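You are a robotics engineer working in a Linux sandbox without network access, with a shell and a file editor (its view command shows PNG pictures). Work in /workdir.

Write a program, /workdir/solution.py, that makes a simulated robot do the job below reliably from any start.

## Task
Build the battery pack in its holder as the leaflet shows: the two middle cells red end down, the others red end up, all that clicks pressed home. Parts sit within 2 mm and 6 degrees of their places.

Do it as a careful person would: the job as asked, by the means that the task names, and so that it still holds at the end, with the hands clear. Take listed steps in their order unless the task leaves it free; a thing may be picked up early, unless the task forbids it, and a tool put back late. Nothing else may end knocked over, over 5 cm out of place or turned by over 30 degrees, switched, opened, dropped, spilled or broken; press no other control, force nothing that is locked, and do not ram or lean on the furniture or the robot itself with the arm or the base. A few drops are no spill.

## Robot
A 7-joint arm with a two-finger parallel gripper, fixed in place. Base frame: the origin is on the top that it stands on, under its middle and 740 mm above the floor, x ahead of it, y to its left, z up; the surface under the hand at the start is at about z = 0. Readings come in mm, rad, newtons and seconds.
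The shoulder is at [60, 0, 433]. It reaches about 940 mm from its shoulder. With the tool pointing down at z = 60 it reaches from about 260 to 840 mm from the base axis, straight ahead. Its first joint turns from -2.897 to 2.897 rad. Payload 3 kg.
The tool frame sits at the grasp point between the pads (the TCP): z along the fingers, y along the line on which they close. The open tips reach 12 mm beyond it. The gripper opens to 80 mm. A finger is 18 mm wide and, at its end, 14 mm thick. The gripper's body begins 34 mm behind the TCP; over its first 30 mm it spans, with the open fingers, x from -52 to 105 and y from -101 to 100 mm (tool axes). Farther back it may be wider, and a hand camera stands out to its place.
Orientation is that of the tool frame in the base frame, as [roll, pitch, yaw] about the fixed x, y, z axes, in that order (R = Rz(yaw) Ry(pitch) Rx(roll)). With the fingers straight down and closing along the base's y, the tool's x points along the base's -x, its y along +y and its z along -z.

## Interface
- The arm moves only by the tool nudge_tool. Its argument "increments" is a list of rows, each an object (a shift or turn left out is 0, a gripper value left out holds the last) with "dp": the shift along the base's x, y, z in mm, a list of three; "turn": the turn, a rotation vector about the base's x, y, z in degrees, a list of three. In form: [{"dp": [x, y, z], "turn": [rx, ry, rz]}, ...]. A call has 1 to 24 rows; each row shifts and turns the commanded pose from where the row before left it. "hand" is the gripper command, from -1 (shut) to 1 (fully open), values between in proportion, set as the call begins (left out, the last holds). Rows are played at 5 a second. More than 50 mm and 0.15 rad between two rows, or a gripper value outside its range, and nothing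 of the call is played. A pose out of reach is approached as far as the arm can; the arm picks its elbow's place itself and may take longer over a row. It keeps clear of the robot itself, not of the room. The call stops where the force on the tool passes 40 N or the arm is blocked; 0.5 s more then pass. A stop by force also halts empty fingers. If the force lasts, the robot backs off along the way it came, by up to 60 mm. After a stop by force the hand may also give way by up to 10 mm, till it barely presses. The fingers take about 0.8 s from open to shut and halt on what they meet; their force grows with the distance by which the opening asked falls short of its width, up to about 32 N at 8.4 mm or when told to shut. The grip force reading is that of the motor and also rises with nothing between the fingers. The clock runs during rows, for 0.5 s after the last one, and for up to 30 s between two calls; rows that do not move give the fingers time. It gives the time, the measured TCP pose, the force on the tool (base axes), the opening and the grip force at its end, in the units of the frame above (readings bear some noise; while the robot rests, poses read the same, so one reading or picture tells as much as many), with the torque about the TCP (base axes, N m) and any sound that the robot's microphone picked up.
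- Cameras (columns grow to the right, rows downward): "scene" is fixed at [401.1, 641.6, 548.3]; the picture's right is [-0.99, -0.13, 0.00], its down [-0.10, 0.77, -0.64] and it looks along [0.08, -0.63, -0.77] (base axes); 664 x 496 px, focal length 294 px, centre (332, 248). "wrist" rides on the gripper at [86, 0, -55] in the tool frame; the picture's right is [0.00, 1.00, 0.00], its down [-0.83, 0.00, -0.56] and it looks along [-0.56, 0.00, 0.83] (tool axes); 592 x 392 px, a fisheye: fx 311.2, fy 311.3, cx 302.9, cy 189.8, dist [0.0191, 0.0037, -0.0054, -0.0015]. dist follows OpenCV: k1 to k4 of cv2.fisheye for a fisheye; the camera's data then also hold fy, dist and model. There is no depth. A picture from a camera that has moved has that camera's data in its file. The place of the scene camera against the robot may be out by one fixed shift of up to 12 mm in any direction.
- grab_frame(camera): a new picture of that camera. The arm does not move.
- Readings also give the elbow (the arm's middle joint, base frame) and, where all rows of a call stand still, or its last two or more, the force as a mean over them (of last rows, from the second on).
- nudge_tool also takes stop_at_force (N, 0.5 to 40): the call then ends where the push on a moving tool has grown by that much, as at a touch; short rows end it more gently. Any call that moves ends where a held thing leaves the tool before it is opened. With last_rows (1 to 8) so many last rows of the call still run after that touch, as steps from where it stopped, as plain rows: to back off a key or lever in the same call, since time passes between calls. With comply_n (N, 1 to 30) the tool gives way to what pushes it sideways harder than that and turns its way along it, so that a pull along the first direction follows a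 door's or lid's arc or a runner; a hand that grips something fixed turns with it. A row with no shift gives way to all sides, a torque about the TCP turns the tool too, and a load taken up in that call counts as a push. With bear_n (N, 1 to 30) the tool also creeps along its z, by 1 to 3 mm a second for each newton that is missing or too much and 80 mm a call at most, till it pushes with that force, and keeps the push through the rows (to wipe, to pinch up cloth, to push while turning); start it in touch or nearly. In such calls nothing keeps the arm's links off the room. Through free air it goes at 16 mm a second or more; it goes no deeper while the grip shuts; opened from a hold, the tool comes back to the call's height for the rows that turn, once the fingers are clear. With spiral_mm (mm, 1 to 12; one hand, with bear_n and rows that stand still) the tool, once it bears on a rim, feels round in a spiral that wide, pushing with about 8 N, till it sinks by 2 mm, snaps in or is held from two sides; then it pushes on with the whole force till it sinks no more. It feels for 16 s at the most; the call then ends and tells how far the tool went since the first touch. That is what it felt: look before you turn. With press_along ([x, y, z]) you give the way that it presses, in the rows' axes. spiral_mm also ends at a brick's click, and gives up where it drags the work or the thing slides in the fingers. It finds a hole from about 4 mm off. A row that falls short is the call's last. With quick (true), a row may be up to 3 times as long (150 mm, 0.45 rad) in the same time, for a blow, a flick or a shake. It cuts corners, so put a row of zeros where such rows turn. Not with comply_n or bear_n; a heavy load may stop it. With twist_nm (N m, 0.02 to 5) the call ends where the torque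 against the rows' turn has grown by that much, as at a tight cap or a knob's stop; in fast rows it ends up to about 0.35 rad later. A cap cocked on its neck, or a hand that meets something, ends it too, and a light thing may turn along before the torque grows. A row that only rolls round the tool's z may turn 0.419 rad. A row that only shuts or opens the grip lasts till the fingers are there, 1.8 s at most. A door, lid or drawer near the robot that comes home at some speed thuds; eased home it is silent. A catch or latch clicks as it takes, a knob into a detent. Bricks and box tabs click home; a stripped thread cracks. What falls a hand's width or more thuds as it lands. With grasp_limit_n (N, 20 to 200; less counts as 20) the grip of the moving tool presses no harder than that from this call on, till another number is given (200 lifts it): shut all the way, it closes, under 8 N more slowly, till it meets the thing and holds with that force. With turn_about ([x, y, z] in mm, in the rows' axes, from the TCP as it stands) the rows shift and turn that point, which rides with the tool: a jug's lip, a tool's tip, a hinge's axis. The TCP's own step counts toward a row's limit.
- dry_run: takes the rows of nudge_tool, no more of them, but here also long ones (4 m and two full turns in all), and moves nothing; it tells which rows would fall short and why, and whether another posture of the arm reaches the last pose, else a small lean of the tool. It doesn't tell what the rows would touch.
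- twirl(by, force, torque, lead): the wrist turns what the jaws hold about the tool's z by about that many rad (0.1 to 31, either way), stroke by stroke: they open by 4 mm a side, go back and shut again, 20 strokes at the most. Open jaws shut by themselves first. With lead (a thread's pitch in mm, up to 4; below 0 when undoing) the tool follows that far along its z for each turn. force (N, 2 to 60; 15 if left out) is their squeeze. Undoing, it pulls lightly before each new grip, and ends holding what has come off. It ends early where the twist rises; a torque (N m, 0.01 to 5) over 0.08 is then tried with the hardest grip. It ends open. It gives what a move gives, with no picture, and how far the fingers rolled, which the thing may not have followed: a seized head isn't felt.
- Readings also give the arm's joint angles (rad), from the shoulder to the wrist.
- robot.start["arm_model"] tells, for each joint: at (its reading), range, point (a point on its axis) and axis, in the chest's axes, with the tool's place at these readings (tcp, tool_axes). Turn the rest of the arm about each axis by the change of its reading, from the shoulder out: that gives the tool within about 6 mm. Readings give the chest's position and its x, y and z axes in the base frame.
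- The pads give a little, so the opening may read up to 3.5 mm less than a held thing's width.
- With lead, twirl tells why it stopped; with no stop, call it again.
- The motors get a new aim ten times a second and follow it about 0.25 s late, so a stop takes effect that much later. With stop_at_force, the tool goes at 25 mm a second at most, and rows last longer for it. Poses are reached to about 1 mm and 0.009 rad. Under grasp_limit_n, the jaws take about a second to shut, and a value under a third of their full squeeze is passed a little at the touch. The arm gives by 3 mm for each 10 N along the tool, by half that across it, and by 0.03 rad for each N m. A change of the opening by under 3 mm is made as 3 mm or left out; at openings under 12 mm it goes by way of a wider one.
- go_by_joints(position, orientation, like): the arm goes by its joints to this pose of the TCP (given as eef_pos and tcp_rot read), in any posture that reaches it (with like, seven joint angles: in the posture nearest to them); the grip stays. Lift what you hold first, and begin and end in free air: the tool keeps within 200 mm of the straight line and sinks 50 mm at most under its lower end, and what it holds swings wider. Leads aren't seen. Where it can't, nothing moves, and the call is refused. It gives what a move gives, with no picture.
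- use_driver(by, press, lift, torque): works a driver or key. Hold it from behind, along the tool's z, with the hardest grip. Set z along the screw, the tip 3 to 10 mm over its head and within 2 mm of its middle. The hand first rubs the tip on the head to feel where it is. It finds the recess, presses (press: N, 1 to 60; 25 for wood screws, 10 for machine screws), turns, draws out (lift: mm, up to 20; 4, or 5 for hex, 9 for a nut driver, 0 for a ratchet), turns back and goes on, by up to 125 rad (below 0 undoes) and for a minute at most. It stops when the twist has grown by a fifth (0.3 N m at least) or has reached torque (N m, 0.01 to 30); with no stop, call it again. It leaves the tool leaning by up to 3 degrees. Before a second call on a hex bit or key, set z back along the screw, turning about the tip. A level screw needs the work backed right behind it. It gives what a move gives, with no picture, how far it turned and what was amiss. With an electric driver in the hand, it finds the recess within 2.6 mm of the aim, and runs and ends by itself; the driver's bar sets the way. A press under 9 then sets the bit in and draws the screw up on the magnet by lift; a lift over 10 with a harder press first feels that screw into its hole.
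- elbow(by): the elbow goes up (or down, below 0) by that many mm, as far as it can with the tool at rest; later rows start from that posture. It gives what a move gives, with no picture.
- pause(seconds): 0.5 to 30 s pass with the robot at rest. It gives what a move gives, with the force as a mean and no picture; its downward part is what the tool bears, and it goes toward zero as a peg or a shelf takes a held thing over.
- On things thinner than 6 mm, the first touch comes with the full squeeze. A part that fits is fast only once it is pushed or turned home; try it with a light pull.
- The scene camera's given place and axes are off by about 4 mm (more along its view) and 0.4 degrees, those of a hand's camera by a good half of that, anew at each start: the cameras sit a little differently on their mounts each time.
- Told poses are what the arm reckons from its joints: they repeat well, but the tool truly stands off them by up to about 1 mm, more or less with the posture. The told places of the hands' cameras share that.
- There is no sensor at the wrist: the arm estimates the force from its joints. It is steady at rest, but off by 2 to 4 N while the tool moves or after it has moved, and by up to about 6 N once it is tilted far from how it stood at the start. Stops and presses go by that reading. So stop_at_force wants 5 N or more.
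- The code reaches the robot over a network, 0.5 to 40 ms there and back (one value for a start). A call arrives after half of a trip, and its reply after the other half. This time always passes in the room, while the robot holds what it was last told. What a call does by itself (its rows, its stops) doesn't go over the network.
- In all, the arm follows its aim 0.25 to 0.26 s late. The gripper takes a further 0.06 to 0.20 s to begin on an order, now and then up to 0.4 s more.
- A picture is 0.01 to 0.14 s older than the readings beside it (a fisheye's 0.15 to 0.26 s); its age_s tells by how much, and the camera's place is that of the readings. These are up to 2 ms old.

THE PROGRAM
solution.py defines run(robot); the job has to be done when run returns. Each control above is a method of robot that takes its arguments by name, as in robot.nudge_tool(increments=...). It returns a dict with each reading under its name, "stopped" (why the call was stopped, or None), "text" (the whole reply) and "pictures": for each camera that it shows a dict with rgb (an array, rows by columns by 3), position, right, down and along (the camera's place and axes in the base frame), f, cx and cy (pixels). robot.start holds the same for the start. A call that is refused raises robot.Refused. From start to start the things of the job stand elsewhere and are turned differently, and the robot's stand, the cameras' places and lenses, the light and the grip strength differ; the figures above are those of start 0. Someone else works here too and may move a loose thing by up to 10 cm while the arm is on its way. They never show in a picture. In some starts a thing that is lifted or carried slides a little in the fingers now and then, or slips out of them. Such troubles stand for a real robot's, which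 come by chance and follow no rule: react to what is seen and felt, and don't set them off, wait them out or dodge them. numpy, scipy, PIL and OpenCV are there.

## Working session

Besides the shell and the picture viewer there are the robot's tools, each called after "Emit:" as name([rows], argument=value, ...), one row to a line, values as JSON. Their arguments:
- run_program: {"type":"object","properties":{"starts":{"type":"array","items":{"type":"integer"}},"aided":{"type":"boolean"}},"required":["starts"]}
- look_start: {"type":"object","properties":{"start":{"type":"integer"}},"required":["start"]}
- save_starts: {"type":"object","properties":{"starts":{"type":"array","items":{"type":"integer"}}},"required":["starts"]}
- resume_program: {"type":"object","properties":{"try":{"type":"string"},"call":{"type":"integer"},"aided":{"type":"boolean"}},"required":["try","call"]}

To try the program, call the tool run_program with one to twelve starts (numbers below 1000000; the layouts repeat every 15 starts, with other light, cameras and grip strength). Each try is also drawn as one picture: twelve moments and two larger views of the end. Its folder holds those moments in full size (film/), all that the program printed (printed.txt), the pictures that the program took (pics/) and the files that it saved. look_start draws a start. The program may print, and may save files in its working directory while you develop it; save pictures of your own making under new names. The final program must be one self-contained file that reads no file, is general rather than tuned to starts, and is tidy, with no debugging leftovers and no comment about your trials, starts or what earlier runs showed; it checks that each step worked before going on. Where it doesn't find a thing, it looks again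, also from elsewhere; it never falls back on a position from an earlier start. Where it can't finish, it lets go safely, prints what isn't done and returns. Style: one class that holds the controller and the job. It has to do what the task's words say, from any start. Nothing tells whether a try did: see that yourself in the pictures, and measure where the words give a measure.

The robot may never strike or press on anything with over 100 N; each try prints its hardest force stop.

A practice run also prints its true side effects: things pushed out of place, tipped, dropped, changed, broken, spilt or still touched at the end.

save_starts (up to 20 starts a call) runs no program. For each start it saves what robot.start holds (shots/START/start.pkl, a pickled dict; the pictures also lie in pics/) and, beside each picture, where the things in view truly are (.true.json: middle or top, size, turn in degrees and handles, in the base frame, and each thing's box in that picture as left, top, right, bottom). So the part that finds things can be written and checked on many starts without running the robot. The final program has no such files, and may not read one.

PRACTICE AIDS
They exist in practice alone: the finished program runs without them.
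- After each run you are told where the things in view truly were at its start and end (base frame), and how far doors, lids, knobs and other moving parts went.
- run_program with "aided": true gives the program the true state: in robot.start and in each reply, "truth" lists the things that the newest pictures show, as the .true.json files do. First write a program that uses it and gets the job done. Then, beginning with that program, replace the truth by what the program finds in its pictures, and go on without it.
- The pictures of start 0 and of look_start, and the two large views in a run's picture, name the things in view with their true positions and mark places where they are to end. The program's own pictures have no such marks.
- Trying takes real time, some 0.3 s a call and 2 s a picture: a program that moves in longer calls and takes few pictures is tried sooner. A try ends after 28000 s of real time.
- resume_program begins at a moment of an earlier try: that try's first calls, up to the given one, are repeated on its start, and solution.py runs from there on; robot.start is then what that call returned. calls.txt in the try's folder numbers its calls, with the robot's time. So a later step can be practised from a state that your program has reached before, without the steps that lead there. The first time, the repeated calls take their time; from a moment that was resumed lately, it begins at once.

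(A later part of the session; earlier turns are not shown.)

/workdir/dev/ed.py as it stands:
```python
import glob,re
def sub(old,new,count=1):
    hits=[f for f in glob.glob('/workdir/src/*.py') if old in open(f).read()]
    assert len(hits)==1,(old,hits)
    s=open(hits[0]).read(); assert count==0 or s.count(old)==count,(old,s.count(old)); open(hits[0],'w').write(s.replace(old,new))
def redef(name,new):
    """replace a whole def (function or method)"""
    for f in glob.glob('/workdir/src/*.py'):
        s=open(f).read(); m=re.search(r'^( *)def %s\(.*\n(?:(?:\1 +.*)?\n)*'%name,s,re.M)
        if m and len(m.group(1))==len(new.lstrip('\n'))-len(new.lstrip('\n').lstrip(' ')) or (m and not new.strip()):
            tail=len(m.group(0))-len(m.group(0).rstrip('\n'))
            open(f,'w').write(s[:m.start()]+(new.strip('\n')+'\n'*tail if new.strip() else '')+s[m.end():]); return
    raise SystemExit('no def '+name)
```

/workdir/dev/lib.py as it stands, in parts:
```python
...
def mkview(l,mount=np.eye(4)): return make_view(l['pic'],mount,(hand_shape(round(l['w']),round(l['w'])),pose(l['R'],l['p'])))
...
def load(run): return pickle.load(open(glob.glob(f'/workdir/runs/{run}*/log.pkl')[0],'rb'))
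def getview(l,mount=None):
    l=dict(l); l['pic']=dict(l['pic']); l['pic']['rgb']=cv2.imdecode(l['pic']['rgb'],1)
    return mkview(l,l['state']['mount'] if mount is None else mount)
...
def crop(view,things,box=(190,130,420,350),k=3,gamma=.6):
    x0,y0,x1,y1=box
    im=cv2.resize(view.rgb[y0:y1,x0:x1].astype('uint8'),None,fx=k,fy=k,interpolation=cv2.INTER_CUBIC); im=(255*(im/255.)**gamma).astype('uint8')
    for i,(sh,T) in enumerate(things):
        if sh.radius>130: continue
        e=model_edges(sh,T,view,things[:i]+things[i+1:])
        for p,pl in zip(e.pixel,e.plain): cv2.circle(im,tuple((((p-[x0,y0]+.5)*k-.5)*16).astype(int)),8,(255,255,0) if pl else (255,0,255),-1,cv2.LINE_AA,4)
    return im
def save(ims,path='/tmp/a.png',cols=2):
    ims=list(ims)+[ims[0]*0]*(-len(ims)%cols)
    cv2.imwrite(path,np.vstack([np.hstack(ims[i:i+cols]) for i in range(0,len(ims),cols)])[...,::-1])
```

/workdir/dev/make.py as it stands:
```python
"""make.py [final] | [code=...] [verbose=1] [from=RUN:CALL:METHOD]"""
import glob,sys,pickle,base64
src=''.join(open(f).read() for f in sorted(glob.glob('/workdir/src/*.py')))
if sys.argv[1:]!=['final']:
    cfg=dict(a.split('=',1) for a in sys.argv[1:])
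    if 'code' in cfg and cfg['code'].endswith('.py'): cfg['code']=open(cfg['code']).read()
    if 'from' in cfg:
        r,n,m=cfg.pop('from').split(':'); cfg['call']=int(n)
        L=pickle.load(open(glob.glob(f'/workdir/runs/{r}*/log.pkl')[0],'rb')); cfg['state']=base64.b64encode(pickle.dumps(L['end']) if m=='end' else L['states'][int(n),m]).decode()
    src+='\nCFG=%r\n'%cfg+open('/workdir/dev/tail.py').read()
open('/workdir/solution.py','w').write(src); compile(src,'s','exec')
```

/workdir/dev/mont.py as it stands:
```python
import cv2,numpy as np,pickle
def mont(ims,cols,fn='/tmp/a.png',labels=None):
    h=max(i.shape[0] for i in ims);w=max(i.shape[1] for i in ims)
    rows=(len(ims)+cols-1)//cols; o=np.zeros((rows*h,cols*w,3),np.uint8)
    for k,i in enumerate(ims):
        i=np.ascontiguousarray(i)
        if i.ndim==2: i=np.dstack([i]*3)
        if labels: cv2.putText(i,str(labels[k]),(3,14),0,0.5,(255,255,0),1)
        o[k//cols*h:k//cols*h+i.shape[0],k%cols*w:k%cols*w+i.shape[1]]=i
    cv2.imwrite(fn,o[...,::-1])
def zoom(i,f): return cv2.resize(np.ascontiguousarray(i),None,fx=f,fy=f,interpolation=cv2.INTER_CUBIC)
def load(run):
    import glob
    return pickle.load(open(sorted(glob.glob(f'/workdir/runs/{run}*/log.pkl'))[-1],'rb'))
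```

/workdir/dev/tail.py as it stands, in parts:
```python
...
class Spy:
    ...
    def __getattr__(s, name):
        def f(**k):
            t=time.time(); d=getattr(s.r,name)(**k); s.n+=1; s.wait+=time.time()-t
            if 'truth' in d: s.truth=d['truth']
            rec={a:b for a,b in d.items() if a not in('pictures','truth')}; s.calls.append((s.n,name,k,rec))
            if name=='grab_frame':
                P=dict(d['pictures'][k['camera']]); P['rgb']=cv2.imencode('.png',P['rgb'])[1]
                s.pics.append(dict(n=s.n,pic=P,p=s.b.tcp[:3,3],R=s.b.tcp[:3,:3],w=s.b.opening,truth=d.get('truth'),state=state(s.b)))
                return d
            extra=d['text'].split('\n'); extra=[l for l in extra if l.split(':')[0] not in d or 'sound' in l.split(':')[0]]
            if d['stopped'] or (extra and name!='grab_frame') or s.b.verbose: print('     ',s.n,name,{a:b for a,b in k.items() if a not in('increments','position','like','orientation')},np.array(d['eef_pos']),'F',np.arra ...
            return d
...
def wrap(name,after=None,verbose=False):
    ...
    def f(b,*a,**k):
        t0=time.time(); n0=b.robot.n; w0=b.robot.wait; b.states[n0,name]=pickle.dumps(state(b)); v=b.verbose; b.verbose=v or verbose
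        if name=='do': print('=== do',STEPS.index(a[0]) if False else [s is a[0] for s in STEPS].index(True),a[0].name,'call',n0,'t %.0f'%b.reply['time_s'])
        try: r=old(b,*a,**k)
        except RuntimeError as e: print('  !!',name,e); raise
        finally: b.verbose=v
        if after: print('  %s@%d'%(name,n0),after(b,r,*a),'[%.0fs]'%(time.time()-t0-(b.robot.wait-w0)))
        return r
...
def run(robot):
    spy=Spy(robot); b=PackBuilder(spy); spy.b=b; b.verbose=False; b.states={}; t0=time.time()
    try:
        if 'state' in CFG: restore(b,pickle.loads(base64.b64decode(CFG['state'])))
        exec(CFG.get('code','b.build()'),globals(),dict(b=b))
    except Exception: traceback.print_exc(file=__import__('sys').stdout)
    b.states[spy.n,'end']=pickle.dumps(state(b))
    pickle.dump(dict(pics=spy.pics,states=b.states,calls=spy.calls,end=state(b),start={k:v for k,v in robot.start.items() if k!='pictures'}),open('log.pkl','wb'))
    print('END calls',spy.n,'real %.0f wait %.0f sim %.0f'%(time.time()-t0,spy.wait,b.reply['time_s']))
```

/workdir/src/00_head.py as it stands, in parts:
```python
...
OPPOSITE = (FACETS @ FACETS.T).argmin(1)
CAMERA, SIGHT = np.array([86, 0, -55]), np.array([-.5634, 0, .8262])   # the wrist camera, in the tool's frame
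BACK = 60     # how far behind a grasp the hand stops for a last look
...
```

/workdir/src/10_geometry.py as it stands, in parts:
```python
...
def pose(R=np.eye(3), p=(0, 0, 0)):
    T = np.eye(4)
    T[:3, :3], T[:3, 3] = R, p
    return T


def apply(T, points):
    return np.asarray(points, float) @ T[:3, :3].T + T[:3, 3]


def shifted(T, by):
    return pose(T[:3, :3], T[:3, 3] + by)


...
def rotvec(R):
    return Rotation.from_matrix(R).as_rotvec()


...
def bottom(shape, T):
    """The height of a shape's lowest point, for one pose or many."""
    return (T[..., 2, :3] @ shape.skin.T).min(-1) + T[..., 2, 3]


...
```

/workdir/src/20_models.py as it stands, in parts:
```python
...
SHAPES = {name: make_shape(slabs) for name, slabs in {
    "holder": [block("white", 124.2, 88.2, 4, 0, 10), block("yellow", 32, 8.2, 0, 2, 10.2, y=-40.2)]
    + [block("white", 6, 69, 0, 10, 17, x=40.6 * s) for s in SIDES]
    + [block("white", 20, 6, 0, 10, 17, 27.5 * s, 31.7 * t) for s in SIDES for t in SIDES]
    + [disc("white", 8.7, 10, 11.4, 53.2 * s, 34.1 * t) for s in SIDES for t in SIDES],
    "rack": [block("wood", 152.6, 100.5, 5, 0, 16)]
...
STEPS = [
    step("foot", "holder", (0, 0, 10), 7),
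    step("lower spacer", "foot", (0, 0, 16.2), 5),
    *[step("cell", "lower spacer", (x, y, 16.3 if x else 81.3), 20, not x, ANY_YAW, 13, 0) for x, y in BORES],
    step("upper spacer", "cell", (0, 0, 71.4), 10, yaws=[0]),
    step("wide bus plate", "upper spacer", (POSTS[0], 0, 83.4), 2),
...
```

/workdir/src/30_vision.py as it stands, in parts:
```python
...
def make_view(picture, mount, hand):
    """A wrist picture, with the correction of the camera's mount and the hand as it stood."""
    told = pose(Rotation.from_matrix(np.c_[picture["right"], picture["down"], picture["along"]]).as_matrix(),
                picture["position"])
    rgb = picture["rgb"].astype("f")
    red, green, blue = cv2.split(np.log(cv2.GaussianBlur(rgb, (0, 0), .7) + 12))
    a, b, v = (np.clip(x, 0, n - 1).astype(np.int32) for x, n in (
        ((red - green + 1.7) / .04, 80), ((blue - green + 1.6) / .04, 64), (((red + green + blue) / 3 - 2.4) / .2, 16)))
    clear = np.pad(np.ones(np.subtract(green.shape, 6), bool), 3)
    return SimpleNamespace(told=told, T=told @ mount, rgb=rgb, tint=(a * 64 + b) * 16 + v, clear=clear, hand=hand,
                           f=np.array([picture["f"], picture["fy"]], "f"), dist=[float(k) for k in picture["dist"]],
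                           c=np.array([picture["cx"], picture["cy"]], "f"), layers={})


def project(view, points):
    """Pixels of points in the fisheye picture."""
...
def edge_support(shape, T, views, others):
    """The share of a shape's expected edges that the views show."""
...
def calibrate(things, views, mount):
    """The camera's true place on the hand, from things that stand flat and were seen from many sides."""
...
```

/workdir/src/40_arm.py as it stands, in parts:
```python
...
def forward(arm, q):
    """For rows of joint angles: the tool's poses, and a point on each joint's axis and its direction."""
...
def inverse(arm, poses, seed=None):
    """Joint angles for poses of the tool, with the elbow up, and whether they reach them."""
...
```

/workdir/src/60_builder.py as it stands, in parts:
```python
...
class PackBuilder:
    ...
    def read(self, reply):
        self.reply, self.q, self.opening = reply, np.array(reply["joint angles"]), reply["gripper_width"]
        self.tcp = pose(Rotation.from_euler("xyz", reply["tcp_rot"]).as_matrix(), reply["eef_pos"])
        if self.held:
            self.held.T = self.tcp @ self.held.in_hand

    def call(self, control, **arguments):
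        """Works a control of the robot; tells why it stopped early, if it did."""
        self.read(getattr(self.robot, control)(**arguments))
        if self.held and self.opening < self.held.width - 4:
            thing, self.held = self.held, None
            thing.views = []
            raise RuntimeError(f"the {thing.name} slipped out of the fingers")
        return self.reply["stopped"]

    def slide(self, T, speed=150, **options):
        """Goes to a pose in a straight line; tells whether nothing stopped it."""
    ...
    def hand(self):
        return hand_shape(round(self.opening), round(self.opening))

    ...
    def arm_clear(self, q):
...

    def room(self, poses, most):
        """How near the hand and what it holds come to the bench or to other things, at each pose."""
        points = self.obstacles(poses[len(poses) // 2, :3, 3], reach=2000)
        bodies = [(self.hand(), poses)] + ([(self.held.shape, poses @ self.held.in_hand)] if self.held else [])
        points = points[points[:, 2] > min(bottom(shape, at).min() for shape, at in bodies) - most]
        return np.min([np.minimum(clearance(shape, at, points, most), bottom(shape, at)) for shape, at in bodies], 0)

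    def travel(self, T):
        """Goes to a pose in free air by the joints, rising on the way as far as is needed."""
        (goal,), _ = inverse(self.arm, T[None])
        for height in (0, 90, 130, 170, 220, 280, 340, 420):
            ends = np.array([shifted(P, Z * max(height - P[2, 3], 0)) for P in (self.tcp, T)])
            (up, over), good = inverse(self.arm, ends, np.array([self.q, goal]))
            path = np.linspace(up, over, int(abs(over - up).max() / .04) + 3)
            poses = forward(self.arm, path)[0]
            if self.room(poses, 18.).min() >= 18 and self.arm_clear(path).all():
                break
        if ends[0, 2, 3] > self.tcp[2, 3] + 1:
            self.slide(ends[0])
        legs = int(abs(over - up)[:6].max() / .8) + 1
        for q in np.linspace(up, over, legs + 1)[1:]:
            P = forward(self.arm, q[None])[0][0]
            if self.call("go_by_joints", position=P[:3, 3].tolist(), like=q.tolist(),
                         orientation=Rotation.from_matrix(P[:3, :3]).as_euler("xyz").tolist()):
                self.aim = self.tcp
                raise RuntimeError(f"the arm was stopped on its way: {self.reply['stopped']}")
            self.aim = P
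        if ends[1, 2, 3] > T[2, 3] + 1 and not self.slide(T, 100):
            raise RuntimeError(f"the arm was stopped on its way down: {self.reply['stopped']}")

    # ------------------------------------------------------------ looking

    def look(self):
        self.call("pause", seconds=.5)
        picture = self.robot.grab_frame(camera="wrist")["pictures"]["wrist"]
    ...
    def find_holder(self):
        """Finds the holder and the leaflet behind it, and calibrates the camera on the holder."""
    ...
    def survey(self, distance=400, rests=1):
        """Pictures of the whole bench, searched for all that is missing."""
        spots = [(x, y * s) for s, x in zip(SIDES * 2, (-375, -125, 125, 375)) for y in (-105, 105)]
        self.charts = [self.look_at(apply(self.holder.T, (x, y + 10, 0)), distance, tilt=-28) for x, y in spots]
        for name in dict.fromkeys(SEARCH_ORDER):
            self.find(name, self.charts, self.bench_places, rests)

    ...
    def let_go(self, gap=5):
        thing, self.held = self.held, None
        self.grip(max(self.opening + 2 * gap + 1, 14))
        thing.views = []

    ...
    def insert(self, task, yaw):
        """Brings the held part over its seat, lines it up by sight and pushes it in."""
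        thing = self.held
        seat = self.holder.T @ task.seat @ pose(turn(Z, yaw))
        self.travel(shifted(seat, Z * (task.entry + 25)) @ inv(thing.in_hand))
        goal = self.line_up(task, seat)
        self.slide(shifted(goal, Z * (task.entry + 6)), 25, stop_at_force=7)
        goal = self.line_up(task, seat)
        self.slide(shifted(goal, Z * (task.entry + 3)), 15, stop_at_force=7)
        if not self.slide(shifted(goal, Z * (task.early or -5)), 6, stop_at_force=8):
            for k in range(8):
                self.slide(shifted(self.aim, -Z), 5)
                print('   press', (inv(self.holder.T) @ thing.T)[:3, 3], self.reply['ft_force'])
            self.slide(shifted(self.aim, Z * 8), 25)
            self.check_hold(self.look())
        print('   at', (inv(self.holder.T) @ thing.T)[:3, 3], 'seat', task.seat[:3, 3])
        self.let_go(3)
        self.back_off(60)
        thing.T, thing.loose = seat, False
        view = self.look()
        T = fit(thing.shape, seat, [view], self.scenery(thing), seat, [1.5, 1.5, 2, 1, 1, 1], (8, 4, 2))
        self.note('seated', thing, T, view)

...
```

View /tmp/a.png

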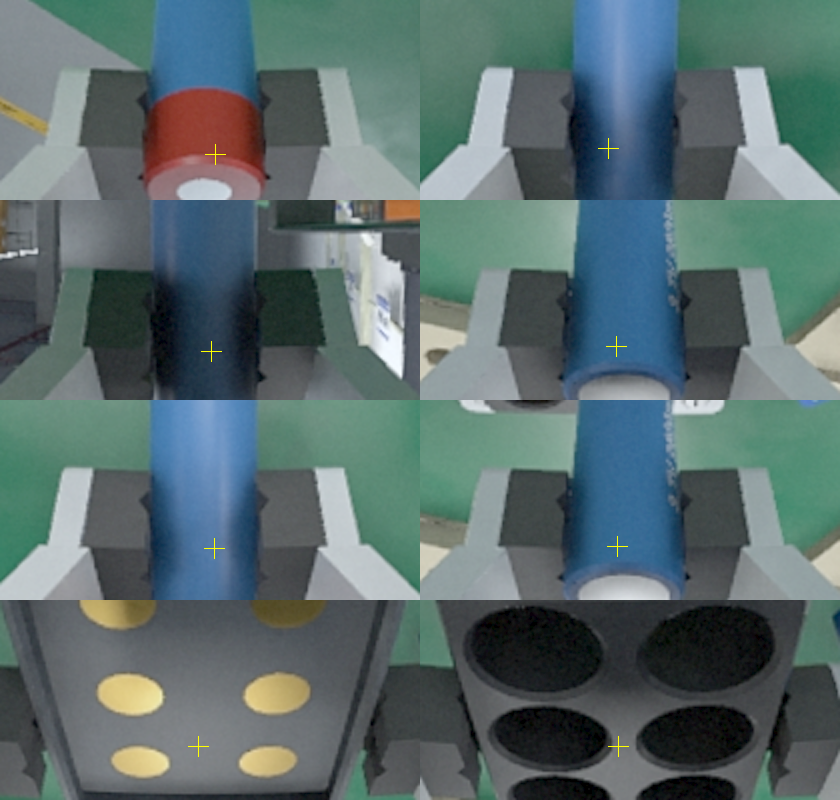

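```bash
cd /workdir && cat > /tmp/h.py <<'E'
exec(open('/workdir/dev/lib.py').read())
def go(name,P):
    A=[];b=[];B=[];c=[]
    N=pose(np.c_[[0,1,0],np.cross(SIGHT,[0,1,0]),SIGHT])[:3,:3]
    for l in P:
        p=l['pic']; R=l['R']; A.append(np.c_[R,np.eye(3)]); b.append(np.array(p['position'])-l['p'])
        C=Rotation.from_matrix(np.c_[p['right'],p['down'],p['along']]).as_matrix()
        B.append(np.c_[R,np.eye(3)]); c.append(rotvec(C@(R@N).T))
    A=np.vstack(A); b=np.concatenate(b); x=np.linalg.lstsq(A,b,rcond=None)[0]; c=np.degrees(np.concatenate(c)); y=np.linalg.lstsq(A,c,rcond=None)[0]
    print(name,len(P),'pos tool',x[:3],'base',x[3:],'res %.2f'%(A@x-b).std(),'| rot tool',y[:3],'base',y[3:],'res %.3f'%(A@y-c).std())
go('4',load('012')['pics']+load('013')['pics']+load('014')['pics'])
for r in '004','008','009_start1','009_start3','009_start6','009_start8','009_start13':
    L=load(r); go(r,[l for l in L if 'R' in l and 'dist' in l['pic']])
E
python /tmp/h.py
```

```text
4 67 pos tool [ 85.67   0.03 -54.7 ] base [ 1.73  0.95 -1.06] res 0.16 | rot tool [0.   0.07 0.  ] base [ 0.02 -0.04 -0.1 ] res 0.032
004 55 pos tool [ 85.64   0.05 -54.74] base [ 1.76 -0.2  -0.98] res 0.19 | rot tool [-0.    0.08  0.01] base [ 0.02 -0.04  0.06] res 0.034
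008 85 pos tool [ 85.63  -0.01 -54.49] base [-1.5  -1.01 -0.77] res 0.17 | rot tool [-0.    0.08  0.02] base [-0.04 -0.02  0.01] res 0.036
009_start1 18 pos tool [ 85.64  -0.09 -54.29] base [-0.6   2.25 -0.68] res 0.17 | rot tool [-0.03  0.09  0.01] base [ 0.01 -0.01  0.12] res 0.030
009_start3 21 pos tool [ 85.75   0.03 -54.65] base [-1.05  1.28 -0.87] res 0.14 | rot tool [-0.01  0.05 -0.  ] base [0.01 0.08 0.  ] res 0.031
009_start6 17 pos tool [ 85.68  -0.08 -54.58] base [ 1.81 -0.54 -0.82] res 0.16 | rot tool [ 0.02  0.09 -0.01] base [-0.09  0.   -0.03] res 0.040
009_start8 18 pos tool [ 85.64   0.08 -54.68] base [-1.01 -1.93 -1.14] res 0.20 | rot tool [ 0.01  0.1  -0.04] base [-0.06 -0.04 -0.  ] res 0.034
009_start13 18 pos tool [ 85.64  -0.09 -54.29] base [-0.6   2.25 -0.68] res 0.17 | rot tool [-0.03  0.09  0.01] base [ 0.01 -0.01  0.12] res 0.030
```

```bash
cd /workdir
python - <<'E'
exec(open('/workdir/dev/ed.py').read())
sub("CAMERA, SIGHT = np.array([86, 0, -55]), np.array([-.5634, 0, .8262])","CAMERA, SIGHT = np.array([85.65, 0, -54.6]), np.array([-.5622, 0, .827])")
sub('''    told = pose(Rotation.from_matrix(np.c_[picture["right"], picture["down"], picture["along"]]).as_matrix(),
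                picture["position"])
''','''    told = hand[1] @ pose(np.c_[Y, np.cross(SIGHT, Y), SIGHT], CAMERA)
''')
E
cat > /tmp/h.py <<'E'
exec(open('/workdir/dev/lib.py').read())
L=load('012'); S=L['end']; H=[t['T'] for t in S['things'] if t['name']=='holder'][0]
P=[l for l in L['pics'] if l['n']<=36]; print(len(P))
for sel in (slice(None),slice(4,None)):
    V=[getview(l,np.eye(4)) for l in P[sel]]
    m,(T,)=calibrate([(SHAPES['holder'],shifted(H,[-1.7,-1,1]))],V,np.eye(4))
    print(m[:3,3],np.degrees(rotvec(m[:3,:3])),T[:3,3],np.degrees(rotvec(T[:3,:3])),[round(edge_support(SHAPES['holder'],T,[v],[]),2) for v in V])
# finger pixels across starts
ims=[]
for r in '004','008','009_start1','009_start3','009_start6','009_start8':
    l=[l for l in load(r) if 'R' in l and 'dist' in l['pic']][4]; v=mkview(l)
    im=np.hstack([crop(v,[],b,3) for b in ((150,250,210,340),(395,250,455,340))]); ims.append(im)
    for s,x0,o in (-1,150,0),(1,395,180):
        for pt in (9,40*s,12.3),(9,40*s,-8):
            c=project(v,apply(pose(l['R'],l['p']),np.array(pt))); cv2.drawMarker(im,tuple(((c-[x0,250]+.5)*3+[o,0]).astype(int)),(255,255,0),0,8)
save(ims,cols=3)
E
python /tmp/h.py
```

```text
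10
[ 0.34 -0.62 -1.52] [-0.37  0.25  0.22] [549.75 194.77  -0.61] [ -0.04  -0.07 179.99] [np.float64(0.94), np.float64(0.95), np.float64(0.96), np.float64(0.95), np.float64(0.75), np.float64(0.92), np.float64(0.93), np.float64(0.83), np.float64(0.94), np.float64(0.82)]
[ 0.32  0.46 -2.1 ] [-0.11  0.24  0.08] [549.85 194.73  -0.19] [  -0.01    0.06 -179.88] [np.float64(0.77), np.float64(0.93), np.float64(0.93), np.float64(0.85), np.float64(0.93), np.float64(0.83)]
```

View /tmp/a.png

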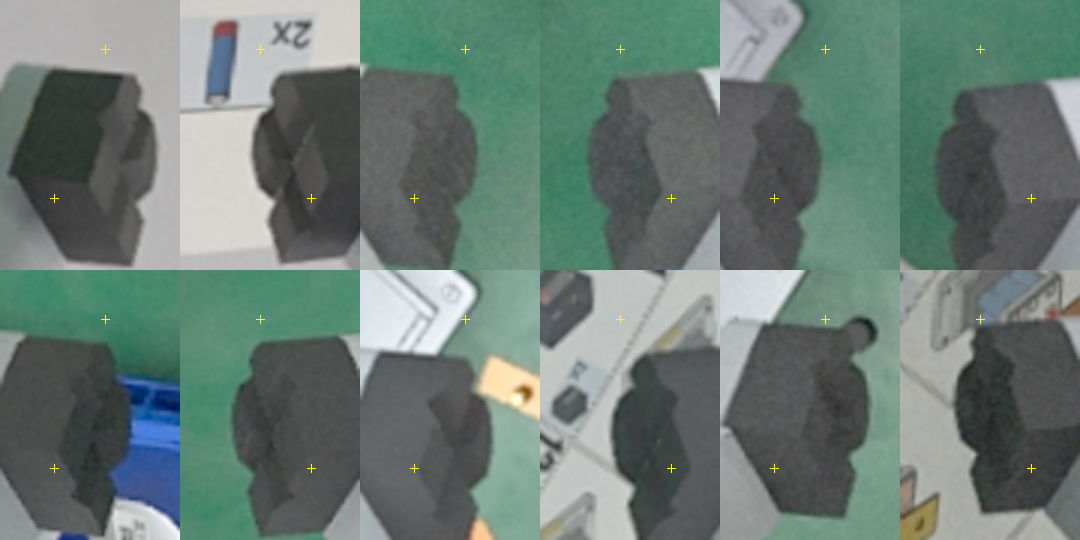

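```bash
cd /workdir && python - <<'E'
exec(open('/workdir/dev/ed.py').read())
sub('''            for k in range(8):
                self.slide(shifted(self.aim, -Z), 5)
                print('   press', (inv(self.holder.T) @ thing.T)[:3, 3], self.reply['ft_force'])
            self.slide(shifted(self.aim, Z * 8), 25)
''','''            out = []
            for k in range(6):
                out.append('%.1f:%.0f' % ((inv(self.holder.T) @ thing.T)[2, 3], self.reply['ft_force'][2]))
                self.slide(shifted(self.aim, -2.2 * Z), 6)
            print('   press', *out, '%.1f:%.0f' % ((inv(self.holder.T) @ thing.T)[2, 3], self.reply['ft_force'][2]))
            self.slide(pose(self.aim[:3, :3], [*self.aim[:2, 3], self.tcp[2, 3]]), 25)
''')
sub("[1.5, 1.5, 2, 1, 1, 1], (8, 4, 2))","[.7, .7, 2, .5, .5, 1], (8, 4, 2))")
redef('build','''
    def recover(self):
        if self.held:
            self.let_go()
        self.slide(shifted(self.aim, Z * max(130 - self.aim[2, 3], 0)), 80)

    def persist(self, action, *arguments):
        for _ in range(4):
            try:
                return action(*arguments)
            except RuntimeError as trouble:
                failure = trouble
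                self.recover()
        raise failure

    def build(self, first=0, last=99):
        if not first:
            self.find_holder()
            self.survey()
            self.persist(self.uncover)
        for task in STEPS[first:last]:
            self.persist(self.do, task)
''')
sub('''            thing.views = []
            raise''','''            thing.T = shifted(thing.T, Z * (self.bench - bottom(thing.shape, thing.T)))
            raise''')
sub('''        self.read(getattr(self.robot, control)(**arguments))
        if self.held and self.opening < self.held.width - 4:
            thing, self.held = self.held, None
''','''        self.read(getattr(self.robot, control)(**arguments))
        if self.held and self.opening < self.held.width - 2.5:
            thing, self.held, self.aim = self.held, None, self.tcp
''')
s=open('/workdir/dev/tail.py').read()
s=s.replace("if l.split(':')[0] not in d or 'sound' in l.split(':')[0]]","if l.split(':')[0] not in d and not l.startswith(('stopped','joints')) or l.startswith('heard')]")
s=s.replace("if d['stopped'] or (extra","if (d['stopped'] and 'changed by' not in d['stopped']) or (extra")
s=s.replace("if after: print('  %s@%d'%(name,n0),after(b,r,*a),'[%.0fs]'%(time.time()-t0-(b.robot.wait-w0)))","if after and after(b,r,*a): print('  %s@%d'%(name,n0),after(b,r,*a),'[%.0fs]'%dt if (dt:=time.time()-t0-(b.robot.wait-w0))>4 else '')")
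s=s.replace("traceback.print_exc(file=__import__('sys').stdout)","traceback.print_exc(-2,file=__import__('sys').stdout)")
open('/workdir/dev/tail.py','w').write(s)
E
python dev/make.py code="b.build(0,9)"
```

```text
(no output)
```

Emit:
run_program(starts=[1,4], aided=true)

```text
start 1: the program ran to its end; ended at 709 s after 549 calls; force stops 0; side effects: bp cell0 is still touched; picture: runs/015_start1/film.png
truly, at the start (base frame, mm): pack foot middle [628.0, -116.0, 6.0], turned 77.0 degrees; lower cell spacer middle [725.0, 196.0, 10.0], turned 10.0 degrees; lithium cell middle [236.0, 83.0, 37.0], turned 47.0 degrees; lithium cell middle [271.0, 254.0, 33.0], turned 156.0 degrees; lithium cell middle [282.0, 97.0, 37.0], turned -17.0 degrees; lithium cell middle [267.0, 146.0, 37.0], turned -7.0 degrees; lithium cell middle [423.0, -80.0, 33.0], turned -41.0 degrees; lithium cell middle [467.0, 173.0, 33.0], turned 16.0 degrees; upper cell spacer middle [877.0, 122.0, 7.0], turned -14.0 degrees; wide bus plate middle [512.0, -116.0, 8.0], turned -157.0 degrees; narrow bus plate middle [797.0, -28.0, 8.0], turned -49.0 degrees; insulating plate middle [225.0, -3.0, 18.0], turned -1.0 degrees; protection board middle [468.0, 59.0, 21.0], turned 170.0 degrees; red fuse middle [587.0, -13.0, 3.0], turned -18.0 degrees; charge indicator middle [393.0, 267.0, 7.0], turned 112.0 degrees; pack sleeve middle [567.0, 174.0, 28.0], turned -39.0 degrees
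truly, at the end (base frame, mm): pack foot middle [500.0, 55.0, 16.0], turned 0.0 degrees; lower cell spacer middle [500.0, 56.0, 26.0], turned 0.0 degrees; lithium cell middle [235.0, 82.0, 113.0], turned 47.0 degrees; lithium cell middle [478.0, 43.0, 48.0], turned 67.0 degrees; lithium cell middle [521.0, 44.0, 49.0], turned -103.0 degrees; lithium cell middle [478.0, 67.0, 48.0], turned 83.0 degrees; lithium cell middle [500.0, 43.0, 48.0], turned 122.0 degrees; upper cell spacer middle [877.0, 122.0, 7.0], turned -14.0 degrees; wide bus plate middle [512.0, -116.0, 8.0], turned -157.0 degrees; insulating plate middle [225.0, -3.0, 18.0], turned -1.0 degrees; protection board middle [700.0, -24.0, 5.0], turned 179.0 degrees; charge indicator middle [393.0, 267.0, 7.0], turned 112.0 degrees; pack sleeve middle [567.0, 174.0, 28.0], turned -39.0 degrees; pack lid middle [682.0, 79.0, 16.0], turned 118.0 degrees; dust cap middle [424.0, 136.0, 6.0], turned 40.0 degrees; cell board middle [274.0, 122.0, 8.0], turned 17.0 degrees
 [-0.6 -0.5  0.4] turned [ 0.5  0.3 -0. ]
    base lower spacer q 0.42 at [-0.6  0.9 16.1] turned [-0.   0.  -0.1]
    hold q 0.63 moved [ 0.2  0.  -0.2] turned [-0.1  0.1  0. ]
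    base lower spacer q 0.41 at [-0.3  1.  16.1] turned [-0.   0.  -0.2]
   at [-22.11  13.74  29.15] seat [-21.8   12.35  16.3 ]
    seated cell q 0.74 at [-22.   12.3  16.7] turned [ 0.  -0.3  0. ]
=== do 6 cell call 454 t 587
  locate@454 cell c=[281.3  96.3  36.5] up=[0. 0. 1.] yaw -0.1 truth d=[-0.7 -0.7 -0.5] yaw -17.0 tilt 0 
  plan_shift@464 w 18 gap 6 tcp(part) [ 0.   4.8 50.4] tilt 15 cam +15 -> [459. 215.  -1.] up [-0.  0.  1.] 
  pick@464 w 17.8 off [-0.3  0.1 -0.2] [ 0.1 -0.1 -0. ] 
      474 nudge_tool {} [281.7 101.1 130.3] F [-0.3  0.1  0.8] w 0.0 stopped in row 2: the held thing left th 
  !! put_down the cell slipped out of the fingers
  !! do the cell slipped out of the fingers
=== do 6 cell call 475 t 614
  locate@475 cell c=[281.6  96.6  36.7] up=[-0. -0.  1.] yaw 1.1 truth d=[-1.4 -0.4 -0.3] yaw -12.0 tilt 0 
  plan_shift@483 w 18 gap 6 tcp(part) [ 3.4 -3.4 50.4] tilt 15 cam +15 -> [459. 215.  -1.] up [ 0. -0.  1.] 
  pick@483 w 17.6 off [ 0.3 -0.1  0.5] [-0.1  0.   0.1] 
    hold q 0.67 moved [-0.6 -0.1  0.4] turned [0.4 0.2 0.4]
  locate@501 cell c=[458.4 215.2  32.4] up=[-0. -0.  1.] yaw -15.1 truth d=[-0.6 -0.8 -0.6] yaw -30.0 tilt 0 
  plan_insertion@508 w 18 gap 6 tcp(part) [-0.  -0.  56.8] tilt 0 cam +0 
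  pick@508 w 18.3 off [ 0.2 -0.2  0.2] [-0.2  0.1  0. ] 
    hold q 0.75 moved [-1.9 -0.   1.1] turned [ 0.  -0.6  0. ]
    base lower spacer q 0.31 at [-0.5  0.7 16.1] turned [-0.   0.   0.9]
    hold q 0.72 moved [ 1.1 -0.2 -0.5] turned [ 0.2  1.  -0. ]
    base lower spacer q 0.36 at [-0.7  0.9 16.4] turned [-0.  0.  1.]
   at [ 21.25 -11.14  29.73] seat [ 21.8  -12.35  16.3 ]
    seated cell q 0.71 at [ 22.3 -11.8  14.5] turned [-0.2  0.1  0. ]
=== do 7 cell call 531 t 681
  locate@531 cell c=[235.6  82.4  36.5] up=[-0. -0.  1.] yaw 0.3 truth d=[-0.4 -0.6 -0.5] yaw 47.0 tilt 0 
  plan_shift@537 w 18 gap 6 tcp(part) [ 4.1 -2.4 50.4] tilt 15 cam +15 -> [459. 215.  -1.] up [ 0. -0.  1.] 
  pick@537 w 17.7 off [-0.1  0.1  0.2] [ 0.1 -0.   0.1] 
Traceback (most recent call last):
Refused: it found no way there; nothing moved
END calls 548 real 566 wait 460 sim 709

start 4: the program ran to its end; ended at 701 s after 531 calls; force stops 1, the hardest at 40 N; side effects: none; picture: runs/015_start4/film.png
truly, at the start (base frame, mm): pack foot middle [434.0, 328.0, 6.0], turned -145.0 degrees; lower cell spacer middle [567.0, 360.0, 10.0], turned -24.0 degrees; lithium cell middle [830.0, 144.0, 37.0], turned -168.0 degrees; lithium cell middle [688.0, 37.0, 33.0], turned -83.0 degrees; lithium cell middle [785.0, 159.0, 37.0], turned 129.0 degrees; lithium cell middle [602.0, 28.0, 33.0], turned -172.0 degrees; lithium cell middle [454.0, 215.0, 33.0], turned 156.0 degrees; lithium cell middle [645.0, 81.0, 33.0], turned -94.0 degrees; upper cell spacer middle [164.0, 329.0, 7.0], turned 25.0 degrees; wide bus plate middle [376.0, 193.0, 8.0], turned 158.0 degrees; narrow bus plate middle [290.0, 39.0, 8.0], turned -31.0 degrees; insulating plate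 middle [811.0, 289.0, 18.0], turned 153.0 degrees; protection board middle [550.0, 99.0, 5.0], turned -72.0 degrees; red fuse middle [543.0, 289.0, 3.0], turned -36.0 degrees; charge indicator middle [594.0, 265.0, 7.0], turned 118.0 degrees; pack sleeve middle [282.0, 297.0, 28.0], turned 115.0 degrees
truly, at the end (base frame, mm): pack foot middle [550.0, 196.0, 16.0], turned -180.0 degrees; lower cell spacer middle [550.0, 196.0, 26.0], turned -180.0 degrees; lithium cell middle [528.0, 184.0, 48.0], turned -169.0 degrees; lithium cell middle [571.0, 184.0, 48.0], turned -173.0 degrees; lithium cell middle [528.0, 208.0, 48.0], turned 14.0 degrees; lithium cell middle [550.0, 184.0, 48.0], turned -39.0 degrees; lithium cell middle [550.0, 208.0, 48.0], turned 33.0 degrees; lithium cell middle [571.0, 209.0, 48.0], turned -95.0 degrees; upper cell spacer middle [549.0, 196.0, 79.0], turned -180.0 degrees; wide bus plate middle [376.0, 193.0, 8.0], turned 158.0 degrees; narrow bus plate middle [290.0, 39.0, 8.0], turned -31.0 degrees; insulating plate middle [811.0, 289.0, 18.0], turned 153.0 degrees; protection board middle [550.0, 99.0, 5.0], turned -72.0 degrees; red fuse middle [543.0, 289.0, 3.0], turned -36.0 degrees; charge indicator middle [594.0, 265.0, 7.0], turned 118.0 degrees; pack sleeve middle [282.0, 297.0, 28.0], turned 115.0 degrees
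aw 129.0 tilt 0 
  plan_insertion@416 w 18 gap 6 tcp(part) [ 0.  -0.  56.8] tilt 0 cam +0 
  pick@416 w 18.3 off [ 0.2 -0.  -0.2] [-0.   0.1  0.1] 
    hold q 0.61 moved [-0.6  0.   0. ] turned [ 0.3  0.2 -0. ]
    base lower spacer q 0.48 at [ 0.8 -0.7 16.1] turned [ 0.  -0.  -0.3]
    hold q 0.65 moved [ 0.1  0.  -0.1] turned [-0.1  0.   0. ]
    base lower spacer q 0.50 at [ 0.9 -0.6 16.1] turned [ 0.   0.  -0.2]
   at [ 22.44 -12.89  29.21] seat [ 21.8  -12.35  16.3 ]
    seated cell q 0.80 at [ 22.6 -12.8  16.8] turned [ 0. -0.  0.]
=== do 7 cell call 440 t 583
  locate@440 cell c=[830.2 143.6  36.3] up=[-0. -0.  1.] yaw -0.1 truth d=[ 0.2 -0.4 -0.7] yaw -168.0 tilt 0 
  plan_insertion@447 w 18 gap 6 tcp(part) [-0.  -0.  67.8] tilt 0 cam +0 
  pick@447 w 17.1 off [0.3 0.1 0.6] [ 0.1 -0.1 -0.1] 
      459 go_by_joints {} [606.4 192.3 171.1] F [-2.9  1.6  1.1] w 0.0 the held thing left the tool; the comman heard: thud
  !! insert the cell slipped out of the fingers
  !! do the cell slipped out of the fingers
=== do 7 cell call 460 t 612
  locate@460 cell c=[623.3 195.2  32.1] up=[-0.  0.  1.] yaw -69.5 truth d=[ 0.3 -0.8 -0.9] yaw 121.0 tilt 0 
  plan_insertion@466 w 18 gap 6 tcp(part) [-0.   0.  67.8] tilt 0 cam +0 
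  pick@466 w 17.1 off [0.1 0.  0.3] [ 0.  -0.3  0.1] 
    hold q 0.64 moved [-0.2 -0.1  0.1] turned [0.4 0.  0. ]
    base lower spacer q 0.38 at [ 1.1  0.2 16.3] turned [-0.  -0.  -0.4]
    hold q 0.64 moved [ 0.6  0.  -0.7] turned [ 0.1 -0.2  0. ]
    base lower spacer q 0.37 at [ 0.9 -0.2 16.4] turned [-0.  -0.  -0.4]
   at [22.52 11.38 29.65] seat [21.8  12.35 16.3 ]
    seated cell q 0.79 at [21.8 11.3 15.5] turned [ 0.1  0.1 -0. ]
=== do 8 upper spacer call 489 t 648
  locate@489 upper spacer c=[164.4 328.8   6.1] up=[-0. -0.  1.] yaw 25.3 truth d=[ 0.4 -0.2 -0.9] yaw 25.0 tilt 0 
  plan_insertion@497 w 50 gap 6 tcp(part) [ 0.  -0.  15.4] tilt 0 cam -0 
  pick@497 w 49.9 off [-0.   0.  -0.1] [ 0.1  0.2 -0. ] 
    hold q 0.67 moved [-1.8  0.2  0.7] turned [-0.  -0.9 -0.1]
    base cell q 0.77 at [22.3 11.4 16.4] turned [ 0. -0.  0.]
    hold q 0.68 moved [ 0. -0. -0.] turned [ 0.  -0.   0.1]
    base cell q 0.62 at [22.4 11.3 16.5] turned [-0. -0.  0.]
   press 70.9:2 70.9:6 70.3:9 70.1:14 70.2:19 70.1:23 69.9:30
    hold q 0.68 moved [-0.   0.  -0.1] turned [-0.1 -0.3 -0.1]
   at [-0.11 -1.04 70.79] seat [ 0.   0.  71.4]
    seated upper spacer q 0.74 at [-0.1 -1.2 70.6] turned [-0.  -0.1  0. ]
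END calls 531 real 610 wait 501 sim 701
```

```bash
cd /workdir && for r in runs/015_start1 runs/015_start4; do echo $r; grep -E "^ +[0-9]+ |!!|press|find_h|survey|search|plan_shift" $r/printed.txt | cut -c1-160; grep -E "hold q" $r/printed.txt | awk '{print $3}' | tr '\n' ' '; done; python - <<'E'
import pickle,numpy as np
L=pickle.load(open('/workdir/runs/015_start1/log.pkl','rb'))
for c in L['calls'][-2:]: print(c[1],c[3]['eef_pos'],c[3]['joint angles'])
E
```

```text
runs/015_start1
  find_holder@0 holder c=[499.2  54.7   7.8] up=[-0. -0.  1.] yaw 0.1 mount [-2. -1.  1.] [0.  0.2 0.2] leaflet [  4. 251.   5.] [5s]
  survey@37 missing [] [39s]
  plan_shift@71 w 4 gap 6 tcp(part) [ 5.6 -0.  15.3] tilt 11 cam +1 -> [699. -25.  -1.] up [-0. -0.  1.] 
  !! insert the foot slipped out of the fingers
  !! do the foot slipped out of the fingers
      109 nudge_tool {} [498.6  54.9  61.1] F [-0.5  0.3  0.5] w 0.0 stopped in row 1: the held thing left th 
   press 14.4:2 14.1:6 10.1:0 9.9:8 9.9:13 9.6:13 9.2:22
   press 15.5:1 15.5:7 15.5:11 15.4:20 15.3:22 15.1:28 14.9:33
  plan_shift@198 w 18 gap 6 tcp(part) [-4.1 -7.1 57.7] tilt 45 cam -45 -> [ 614. -137.    8.] up [-0. -1. -0.] 
  plan_shift@228 w 18 gap 6 tcp(part) [-3.9 -6.7 24.7] tilt 45 cam +45 -> [ 620. -105.   64.] up [-0. -0. -1.] 
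  plan_shift@282 w 18 gap 6 tcp(part) [-0.  -7.8 40.3] tilt 45 cam -45 -> [ 614. -137.    8.] up [-0. -1. -0.] 
  plan_shift@312 w 18 gap 6 tcp(part) [ 0.  -9.2 23.3] tilt 45 cam +45 -> [ 620. -105.   64.] up [ 0. -0. -1.] 
  plan_shift@400 w 18 gap 6 tcp(part) [-2.4  4.1 50.4] tilt 15 cam +15 -> [459. 215.  -1.] up [-0. -0.  1.] 
  plan_shift@464 w 18 gap 6 tcp(part) [ 0.   4.8 50.4] tilt 15 cam +15 -> [459. 215.  -1.] up [-0.  0.  1.] 
      474 nudge_tool {} [281.7 101.1 130.3] F [-0.3  0.1  0.8] w 0.0 stopped in row 2: the held thing left th 
  !! put_down the cell slipped out of the fingers
  !! do the cell slipped out of the fingers
  plan_shift@483 w 18 gap 6 tcp(part) [ 3.4 -3.4 50.4] tilt 15 cam +15 -> [459. 215.  -1.] up [ 0. -0.  1.] 
  plan_shift@537 w 18 gap 6 tcp(part) [ 4.1 -2.4 50.4] tilt 15 cam +15 -> [459. 215.  -1.] up [ 0. -0.  1.] 
0.40 0.61 0.58 0.61 0.67 0.63 0.69 0.87 0.83 0.74 0.71 0.53 0.87 0.61 0.54 0.70 0.68 0.63 0.62 0.63 0.67 0.75 0.72 runs/015_start4
  find_holder@0 holder c=[549.8 194.9   7.8] up=[-0. -0.  1.] yaw -180.0 mount [ 0.3 -0.3 -1.5] [-0.3  0.3  0.2] leaflet [-71. 212. -20.] [5s]
  survey@36 missing [] [39s]
      81 nudge_tool {} [433.1 327.3 130.1] F [-1.4  1.4 -1.7] w 11.2 stopped in row 3: the held thing left th 
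  !! insert the foot slipped out of the fingers
  !! do the foot slipped out of the fingers
   press 10.4:3 10.4:5 10.3:11 10.1:16 9.9:21 9.6:26 9.5:32
   press 15.6:1 15.6:9 15.8:10 15.7:14 15.7:22 15.5:26 15.3:34
      152 nudge_tool {} [550.6 194.8  33.3] F [-0.8  2.2  3.3] w 49.9 stopped in row 1: the force on the tool  
  plan_shift@164 w 18 gap 6 tcp(part) [-0.  -7.8 40.3] tilt 45 cam -45 -> [443. 325.   8.] up [-0. -1. -0.] 
  plan_shift@194 w 18 gap 6 tcp(part) [ 0.  -7.8 24.7] tilt 45 cam +45 -> [430. 355.  64.] up [ 0. -0. -1.] 
  plan_shift@249 w 18 gap 6 tcp(part) [-0.  -0.  56.8] tilt 0 cam +0 -> [430. 355.  -1.] up [-0. -0.  1.] 
  plan_shift@273 w 18 gap 6 tcp(part) [ 5.5 -5.5 40.3] tilt 45 cam -45 -> [417. 384.   8.] up [ 1. -1. -0.] 
  plan_shift@301 w 18 gap 6 tcp(part) [ 5.5 -5.5 24.7] tilt 45 cam +45 -> [430. 355.  64.] up [ 0. -0. -1.] 
      459 go_by_joints {} [606.4 192.3 171.1] F [-2.9  1.6  1.1] w 0.0 the held thing left the tool; the comman heard: thud
  !! insert the cell slipped out of the fingers
  !! do the cell slipped out of the fingers
   press 70.9:2 70.9:6 70.3:9 70.1:14 70.2:19 70.1:23 69.9:30
0.66 0.64 0.64 0.61 0.57 0.57 0.86 0.77 0.79 0.77 0.79 0.56 0.79 0.73 0.72 0.78 0.76 0.79 0.79 0.61 0.65 0.64 0.64 0.67 0.68 0.68 nudge_tool [239.2, 79.8, 78.8] [0.504, 0.414, 0.086, 2.869, 1.693, 0.202, -0.606]
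nudge_tool [239.1, 79.9, 130.4] [-0.583, 0.571, 0.976, 2.749, 2.272, -0.344, -1.41]
```

```bash
cd /workdir && python - <<'E'
exec(open('/workdir/dev/ed.py').read())
redef('travel','''
    def travel(self, T):
        """Goes to a pose in free air by the joints, rising on the way as far as is needed."""
        (goal,), _ = inverse(self.arm, T[None])
        least = 18. if norm((T - self.tcp)[:2, 3]) < 40 else 80.
        for height in (0, 60, 90, 120, 150, 190, 230, 280, 340, 420):
            ends = np.array([shifted(P, Z * max(height - P[2, 3], 0)) for P in (self.tcp, T)])
            (up, over), _ = inverse(self.arm, ends, np.array([self.q, goal]))
            path = np.linspace(up, over, int(abs(over - up).max() / .04) + 3)
            if self.room(forward(self.arm, path)[0], 18., least - 18).min() >= 18 and self.arm_clear(path).all():
                break
        stops = [up] * int(height > self.tcp[2, 3] + 1) + [*np.linspace(up, over, int(abs(over - up)[:6].max() / .8) + 2)[1:]]
        for q in stops + [goal] * int(height > T[2, 3] + 1):
            self.swing(q)

    def swing(self, q):
        """Goes to a posture, or at least to the tool's pose in it."""
        T = forward(self.arm, q[None])[0][0]
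        try:
            stopped = self.call("go_by_joints", position=T[:3, 3].tolist(), like=q.tolist(),
                                orientation=Rotation.from_matrix(T[:3, :3]).as_euler("xyz").tolist())
            self.aim = self.tcp if stopped else T
        except self.robot.Refused:
            stopped = not self.slide(T, 80)
        if stopped:
            raise RuntimeError(f"the arm was stopped on its way: {self.reply['stopped']}")
''')
sub("def room(self, poses, most):","def room(self, poses, most, floor=0):")
sub("bottom(shape, at)) for shape, at in bodies], 0)","bottom(shape, at) - floor) for shape, at in bodies], 0)")
sub("self.slide(shifted(self.aim, -2.2 * Z), 6)","self.slide(shifted(self.aim, -1.8 * Z), 6)")
s=open('/workdir/dev/tail.py').read()
s=s.replace("t=time.time(); d=getattr(s.r,name)(**k); s.n+=1;","""t=time.time(); s.n+=1
            try: d=getattr(s.r,name)(**k)
            except s.Refused as e: print('     ',s.n,name,'REFUSED',e,np.array(k.get('position',0)),np.array(k.get('like',0)),'from',s.b.q); raise
            pass;""")
open('/workdir/dev/tail.py','w').write(s)
E
tail -3 runs/015_start1/calls.txt
python dev/make.py from=015_start4:531:end code="b.build(9,13)"
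```

```text
546 705.2 s nudge_tool
547 706.3 s nudge_tool
548 708.9 s nudge_tool
```

Emit:
resume_program(try="runs/015_start4", call=531, aided=true)

```text
start 4: the program ran to its end; ended at 920 s after 176 calls; force stops 1, the hardest at 40 N; side effects: none; picture: runs/016_start4/film.png
truly, at the start (base frame, mm): pack foot middle [434.0, 328.0, 6.0], turned -145.0 degrees; lower cell spacer middle [567.0, 360.0, 10.0], turned -24.0 degrees; lithium cell middle [830.0, 144.0, 37.0], turned -168.0 degrees; lithium cell middle [688.0, 37.0, 33.0], turned -83.0 degrees; lithium cell middle [785.0, 159.0, 37.0], turned 129.0 degrees; lithium cell middle [602.0, 28.0, 33.0], turned -172.0 degrees; lithium cell middle [454.0, 215.0, 33.0], turned 156.0 degrees; lithium cell middle [645.0, 81.0, 33.0], turned -94.0 degrees; upper cell spacer middle [164.0, 329.0, 7.0], turned 25.0 degrees; wide bus plate middle [376.0, 193.0, 8.0], turned 158.0 degrees; narrow bus plate middle [290.0, 39.0, 8.0], turned -31.0 degrees; insulating plate middle [811.0, 289.0, 18.0], turned 153.0 degrees; protection board middle [550.0, 99.0, 5.0], turned -72.0 degrees; red fuse middle [543.0, 289.0, 3.0], turned -36.0 degrees; charge indicator middle [594.0, 265.0, 7.0], turned 118.0 degrees; pack sleeve middle [282.0, 297.0, 28.0], turned 115.0 degrees
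truly, at the end (base frame, mm): pack foot middle [550.0, 196.0, 15.0], turned -180.0 degrees; lower cell spacer middle [550.0, 196.0, 26.0], turned -180.0 degrees; lithium cell middle [528.0, 184.0, 48.0], turned -169.0 degrees; lithium cell middle [528.0, 208.0, 48.0], turned 14.0 degrees; lithium cell middle [550.0, 208.0, 48.0], turned 34.0 degrees; upper cell spacer middle [550.0, 196.0, 79.0], turned -179.0 degrees; wide bus plate middle [561.0, 196.0, 91.0], turned 1.0 degrees; narrow bus plate middle [529.0, 195.0, 91.0], turned 2.0 degrees; insulating plate middle [550.0, 196.0, 87.0], turned -179.0 degrees; protection board middle [550.0, 196.0, 94.0], turned -179.0 degrees; red fuse middle [543.0, 289.0, 3.0], turned -36.0 degrees; charge indicator middle [594.0, 265.0, 7.0], turned 118.0 degrees; pack sleeve middle [282.0, 297.0, 28.0], turned 115.0 degrees; pack lid middle [376.0, 73.0, 16.0], turned -110.0 degrees; dust cap middle [242.0, 24.0, 6.0], turned -138.0 degrees; cell board middle [777.0, 134.0, 8.0], turned 163.0 degrees
ion@580 w 8 gap 6 tcp(part) [-0.8 -0.8 17. ] tilt 8 cam +8 
  pick@580 w 6.7 off [ 0.1 -0.   0.3] [-0.1 -0.1 -0.2] 
    hold q 0.49 moved [-2.4 -0.1  2.3] turned [ 0.4 -4.  -1. ]
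    base upper spacer q 0.55 at [ 0.1 -2.  71.4] turned [0.  0.  0.2]
    hold q 0.61 moved [-0.2 -0.1  0.1] turned [ 0.4 -0.5 -0.5]
    base upper spacer q 0.46 at [-0.1 -1.6 71.4] turned [ 0.1 -0.   0.1]
   press 83.5:4 83.0:4 82.9:7 81.5:14 80.2:10 80.0:14 79.7:17
    hold q 0.26 moved [ 0.5  0.4 -0.6] turned [ 0.  -1.6  0. ]
   at [21.1  -1.64 81.02] seat [21.8  0.  83.4]
    seated narrow bus plate q 0.75 at [22.   0.1 85.3] turned [0.2 0.  2. ]
=== do 11 insulating plate call 613 t 799
  locate@613 insulating plate c=[810.3 288.7  17. ] up=[-0. -0.  1.] yaw 152.6 truth d=[-0.7 -0.3 -1. ] yaw 153.0 tilt 0 
  plan_shift@620 w 66 gap 6 tcp(part) [ 0.   2.7 11.6] tilt 15 cam -15 -> [430. 355.   3.] up [0. 0. 1.] 
  pick@620 w 65.2 off [0.7 0.  0. ] [ 0.  -0.1 -0.1] 
    hold q 0.86 moved [-0.6  0.1  0.1] turned [-0.2  0.2 -0. ]
  locate@639 insulating plate c=[430.7 354.5   1.6] up=[-0. -0.  1.] yaw -136.2 truth d=[-0.3 -0.5 -0.4] yaw -136.0 tilt 0 
  plan_insertion@646 w 48 gap 6 tcp(part) [ 0.  -0.  12.8] tilt 0 cam -0 
  pick@646 w 47.3 off [-0.  -0.  -0.1] [-0.2  0.1  0.1] 
    hold q 0.81 moved [ 0.2  0.2 -0. ] turned [ 0.2 -0.1 -0.1]
    base upper spacer q 0.45 at [-0.7 -1.1 71.4] turned [ 0.  -0.   0.9]
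    hold q 0.79 moved [ 0.1 -0.1  0.1] turned [-0.2 -0.1  0. ]
    base upper spacer q 0.38 at [-0.7 -0.8 71.5] turned [-0.  -0.   0.2]
   at [-0.53 -0.95 89.05] seat [ 0.   0.  85.4]
    seated insulating plate q 0.85 at [-0.6 -0.7 86.6] turned [-0.1 -0.2  0.6]
=== do 12 board call 668 t 869
  locate@668 board c=[549.6  98.8   4.6] up=[0. 0. 1.] yaw -71.8 truth d=[-0.4 -0.2 -0.4] yaw -72.0 tilt 0 
  plan_insertion@674 w 16 gap 6 tcp(part) [ 4.2  0.  16.7] tilt 7 cam -7 
  pick@674 w 14.8 off [0.3 0.1 0.2] [ 0.2  0.  -0.1] 
    hold q 0.54 moved [-0.1  0.1 -0.1] turned [-0.1 -0.1  0.5]
    base insulating plate q 0.81 at [-0.7 -1.2 85.9] turned [ 0.1 -0.   0.7]
    hold q 0.53 moved [ 0.2 -0.  -0.2] turned [0.1 0.1 0. ]
    base insulating plate q 0.65 at [-0.9 -1.1 85.6] turned [ 0.  -0.   0.8]
   press 89.5:1 89.5:5 89.5:7 89.5:12 89.5:16 89.5:20 88.2:23
    hold q 0.47 moved [ 0.1  0.  -1.2] turned [ 0.   0.3 -0. ]
   at [-0.67 -0.87 89.33] seat [ 0.   0.  88.4]
    seated board q 0.65 at [-0.5 -0.4 89.9] turned [ 0.1 -0.1  0.9]
END calls 707 real 438 wait 414 sim 920
```

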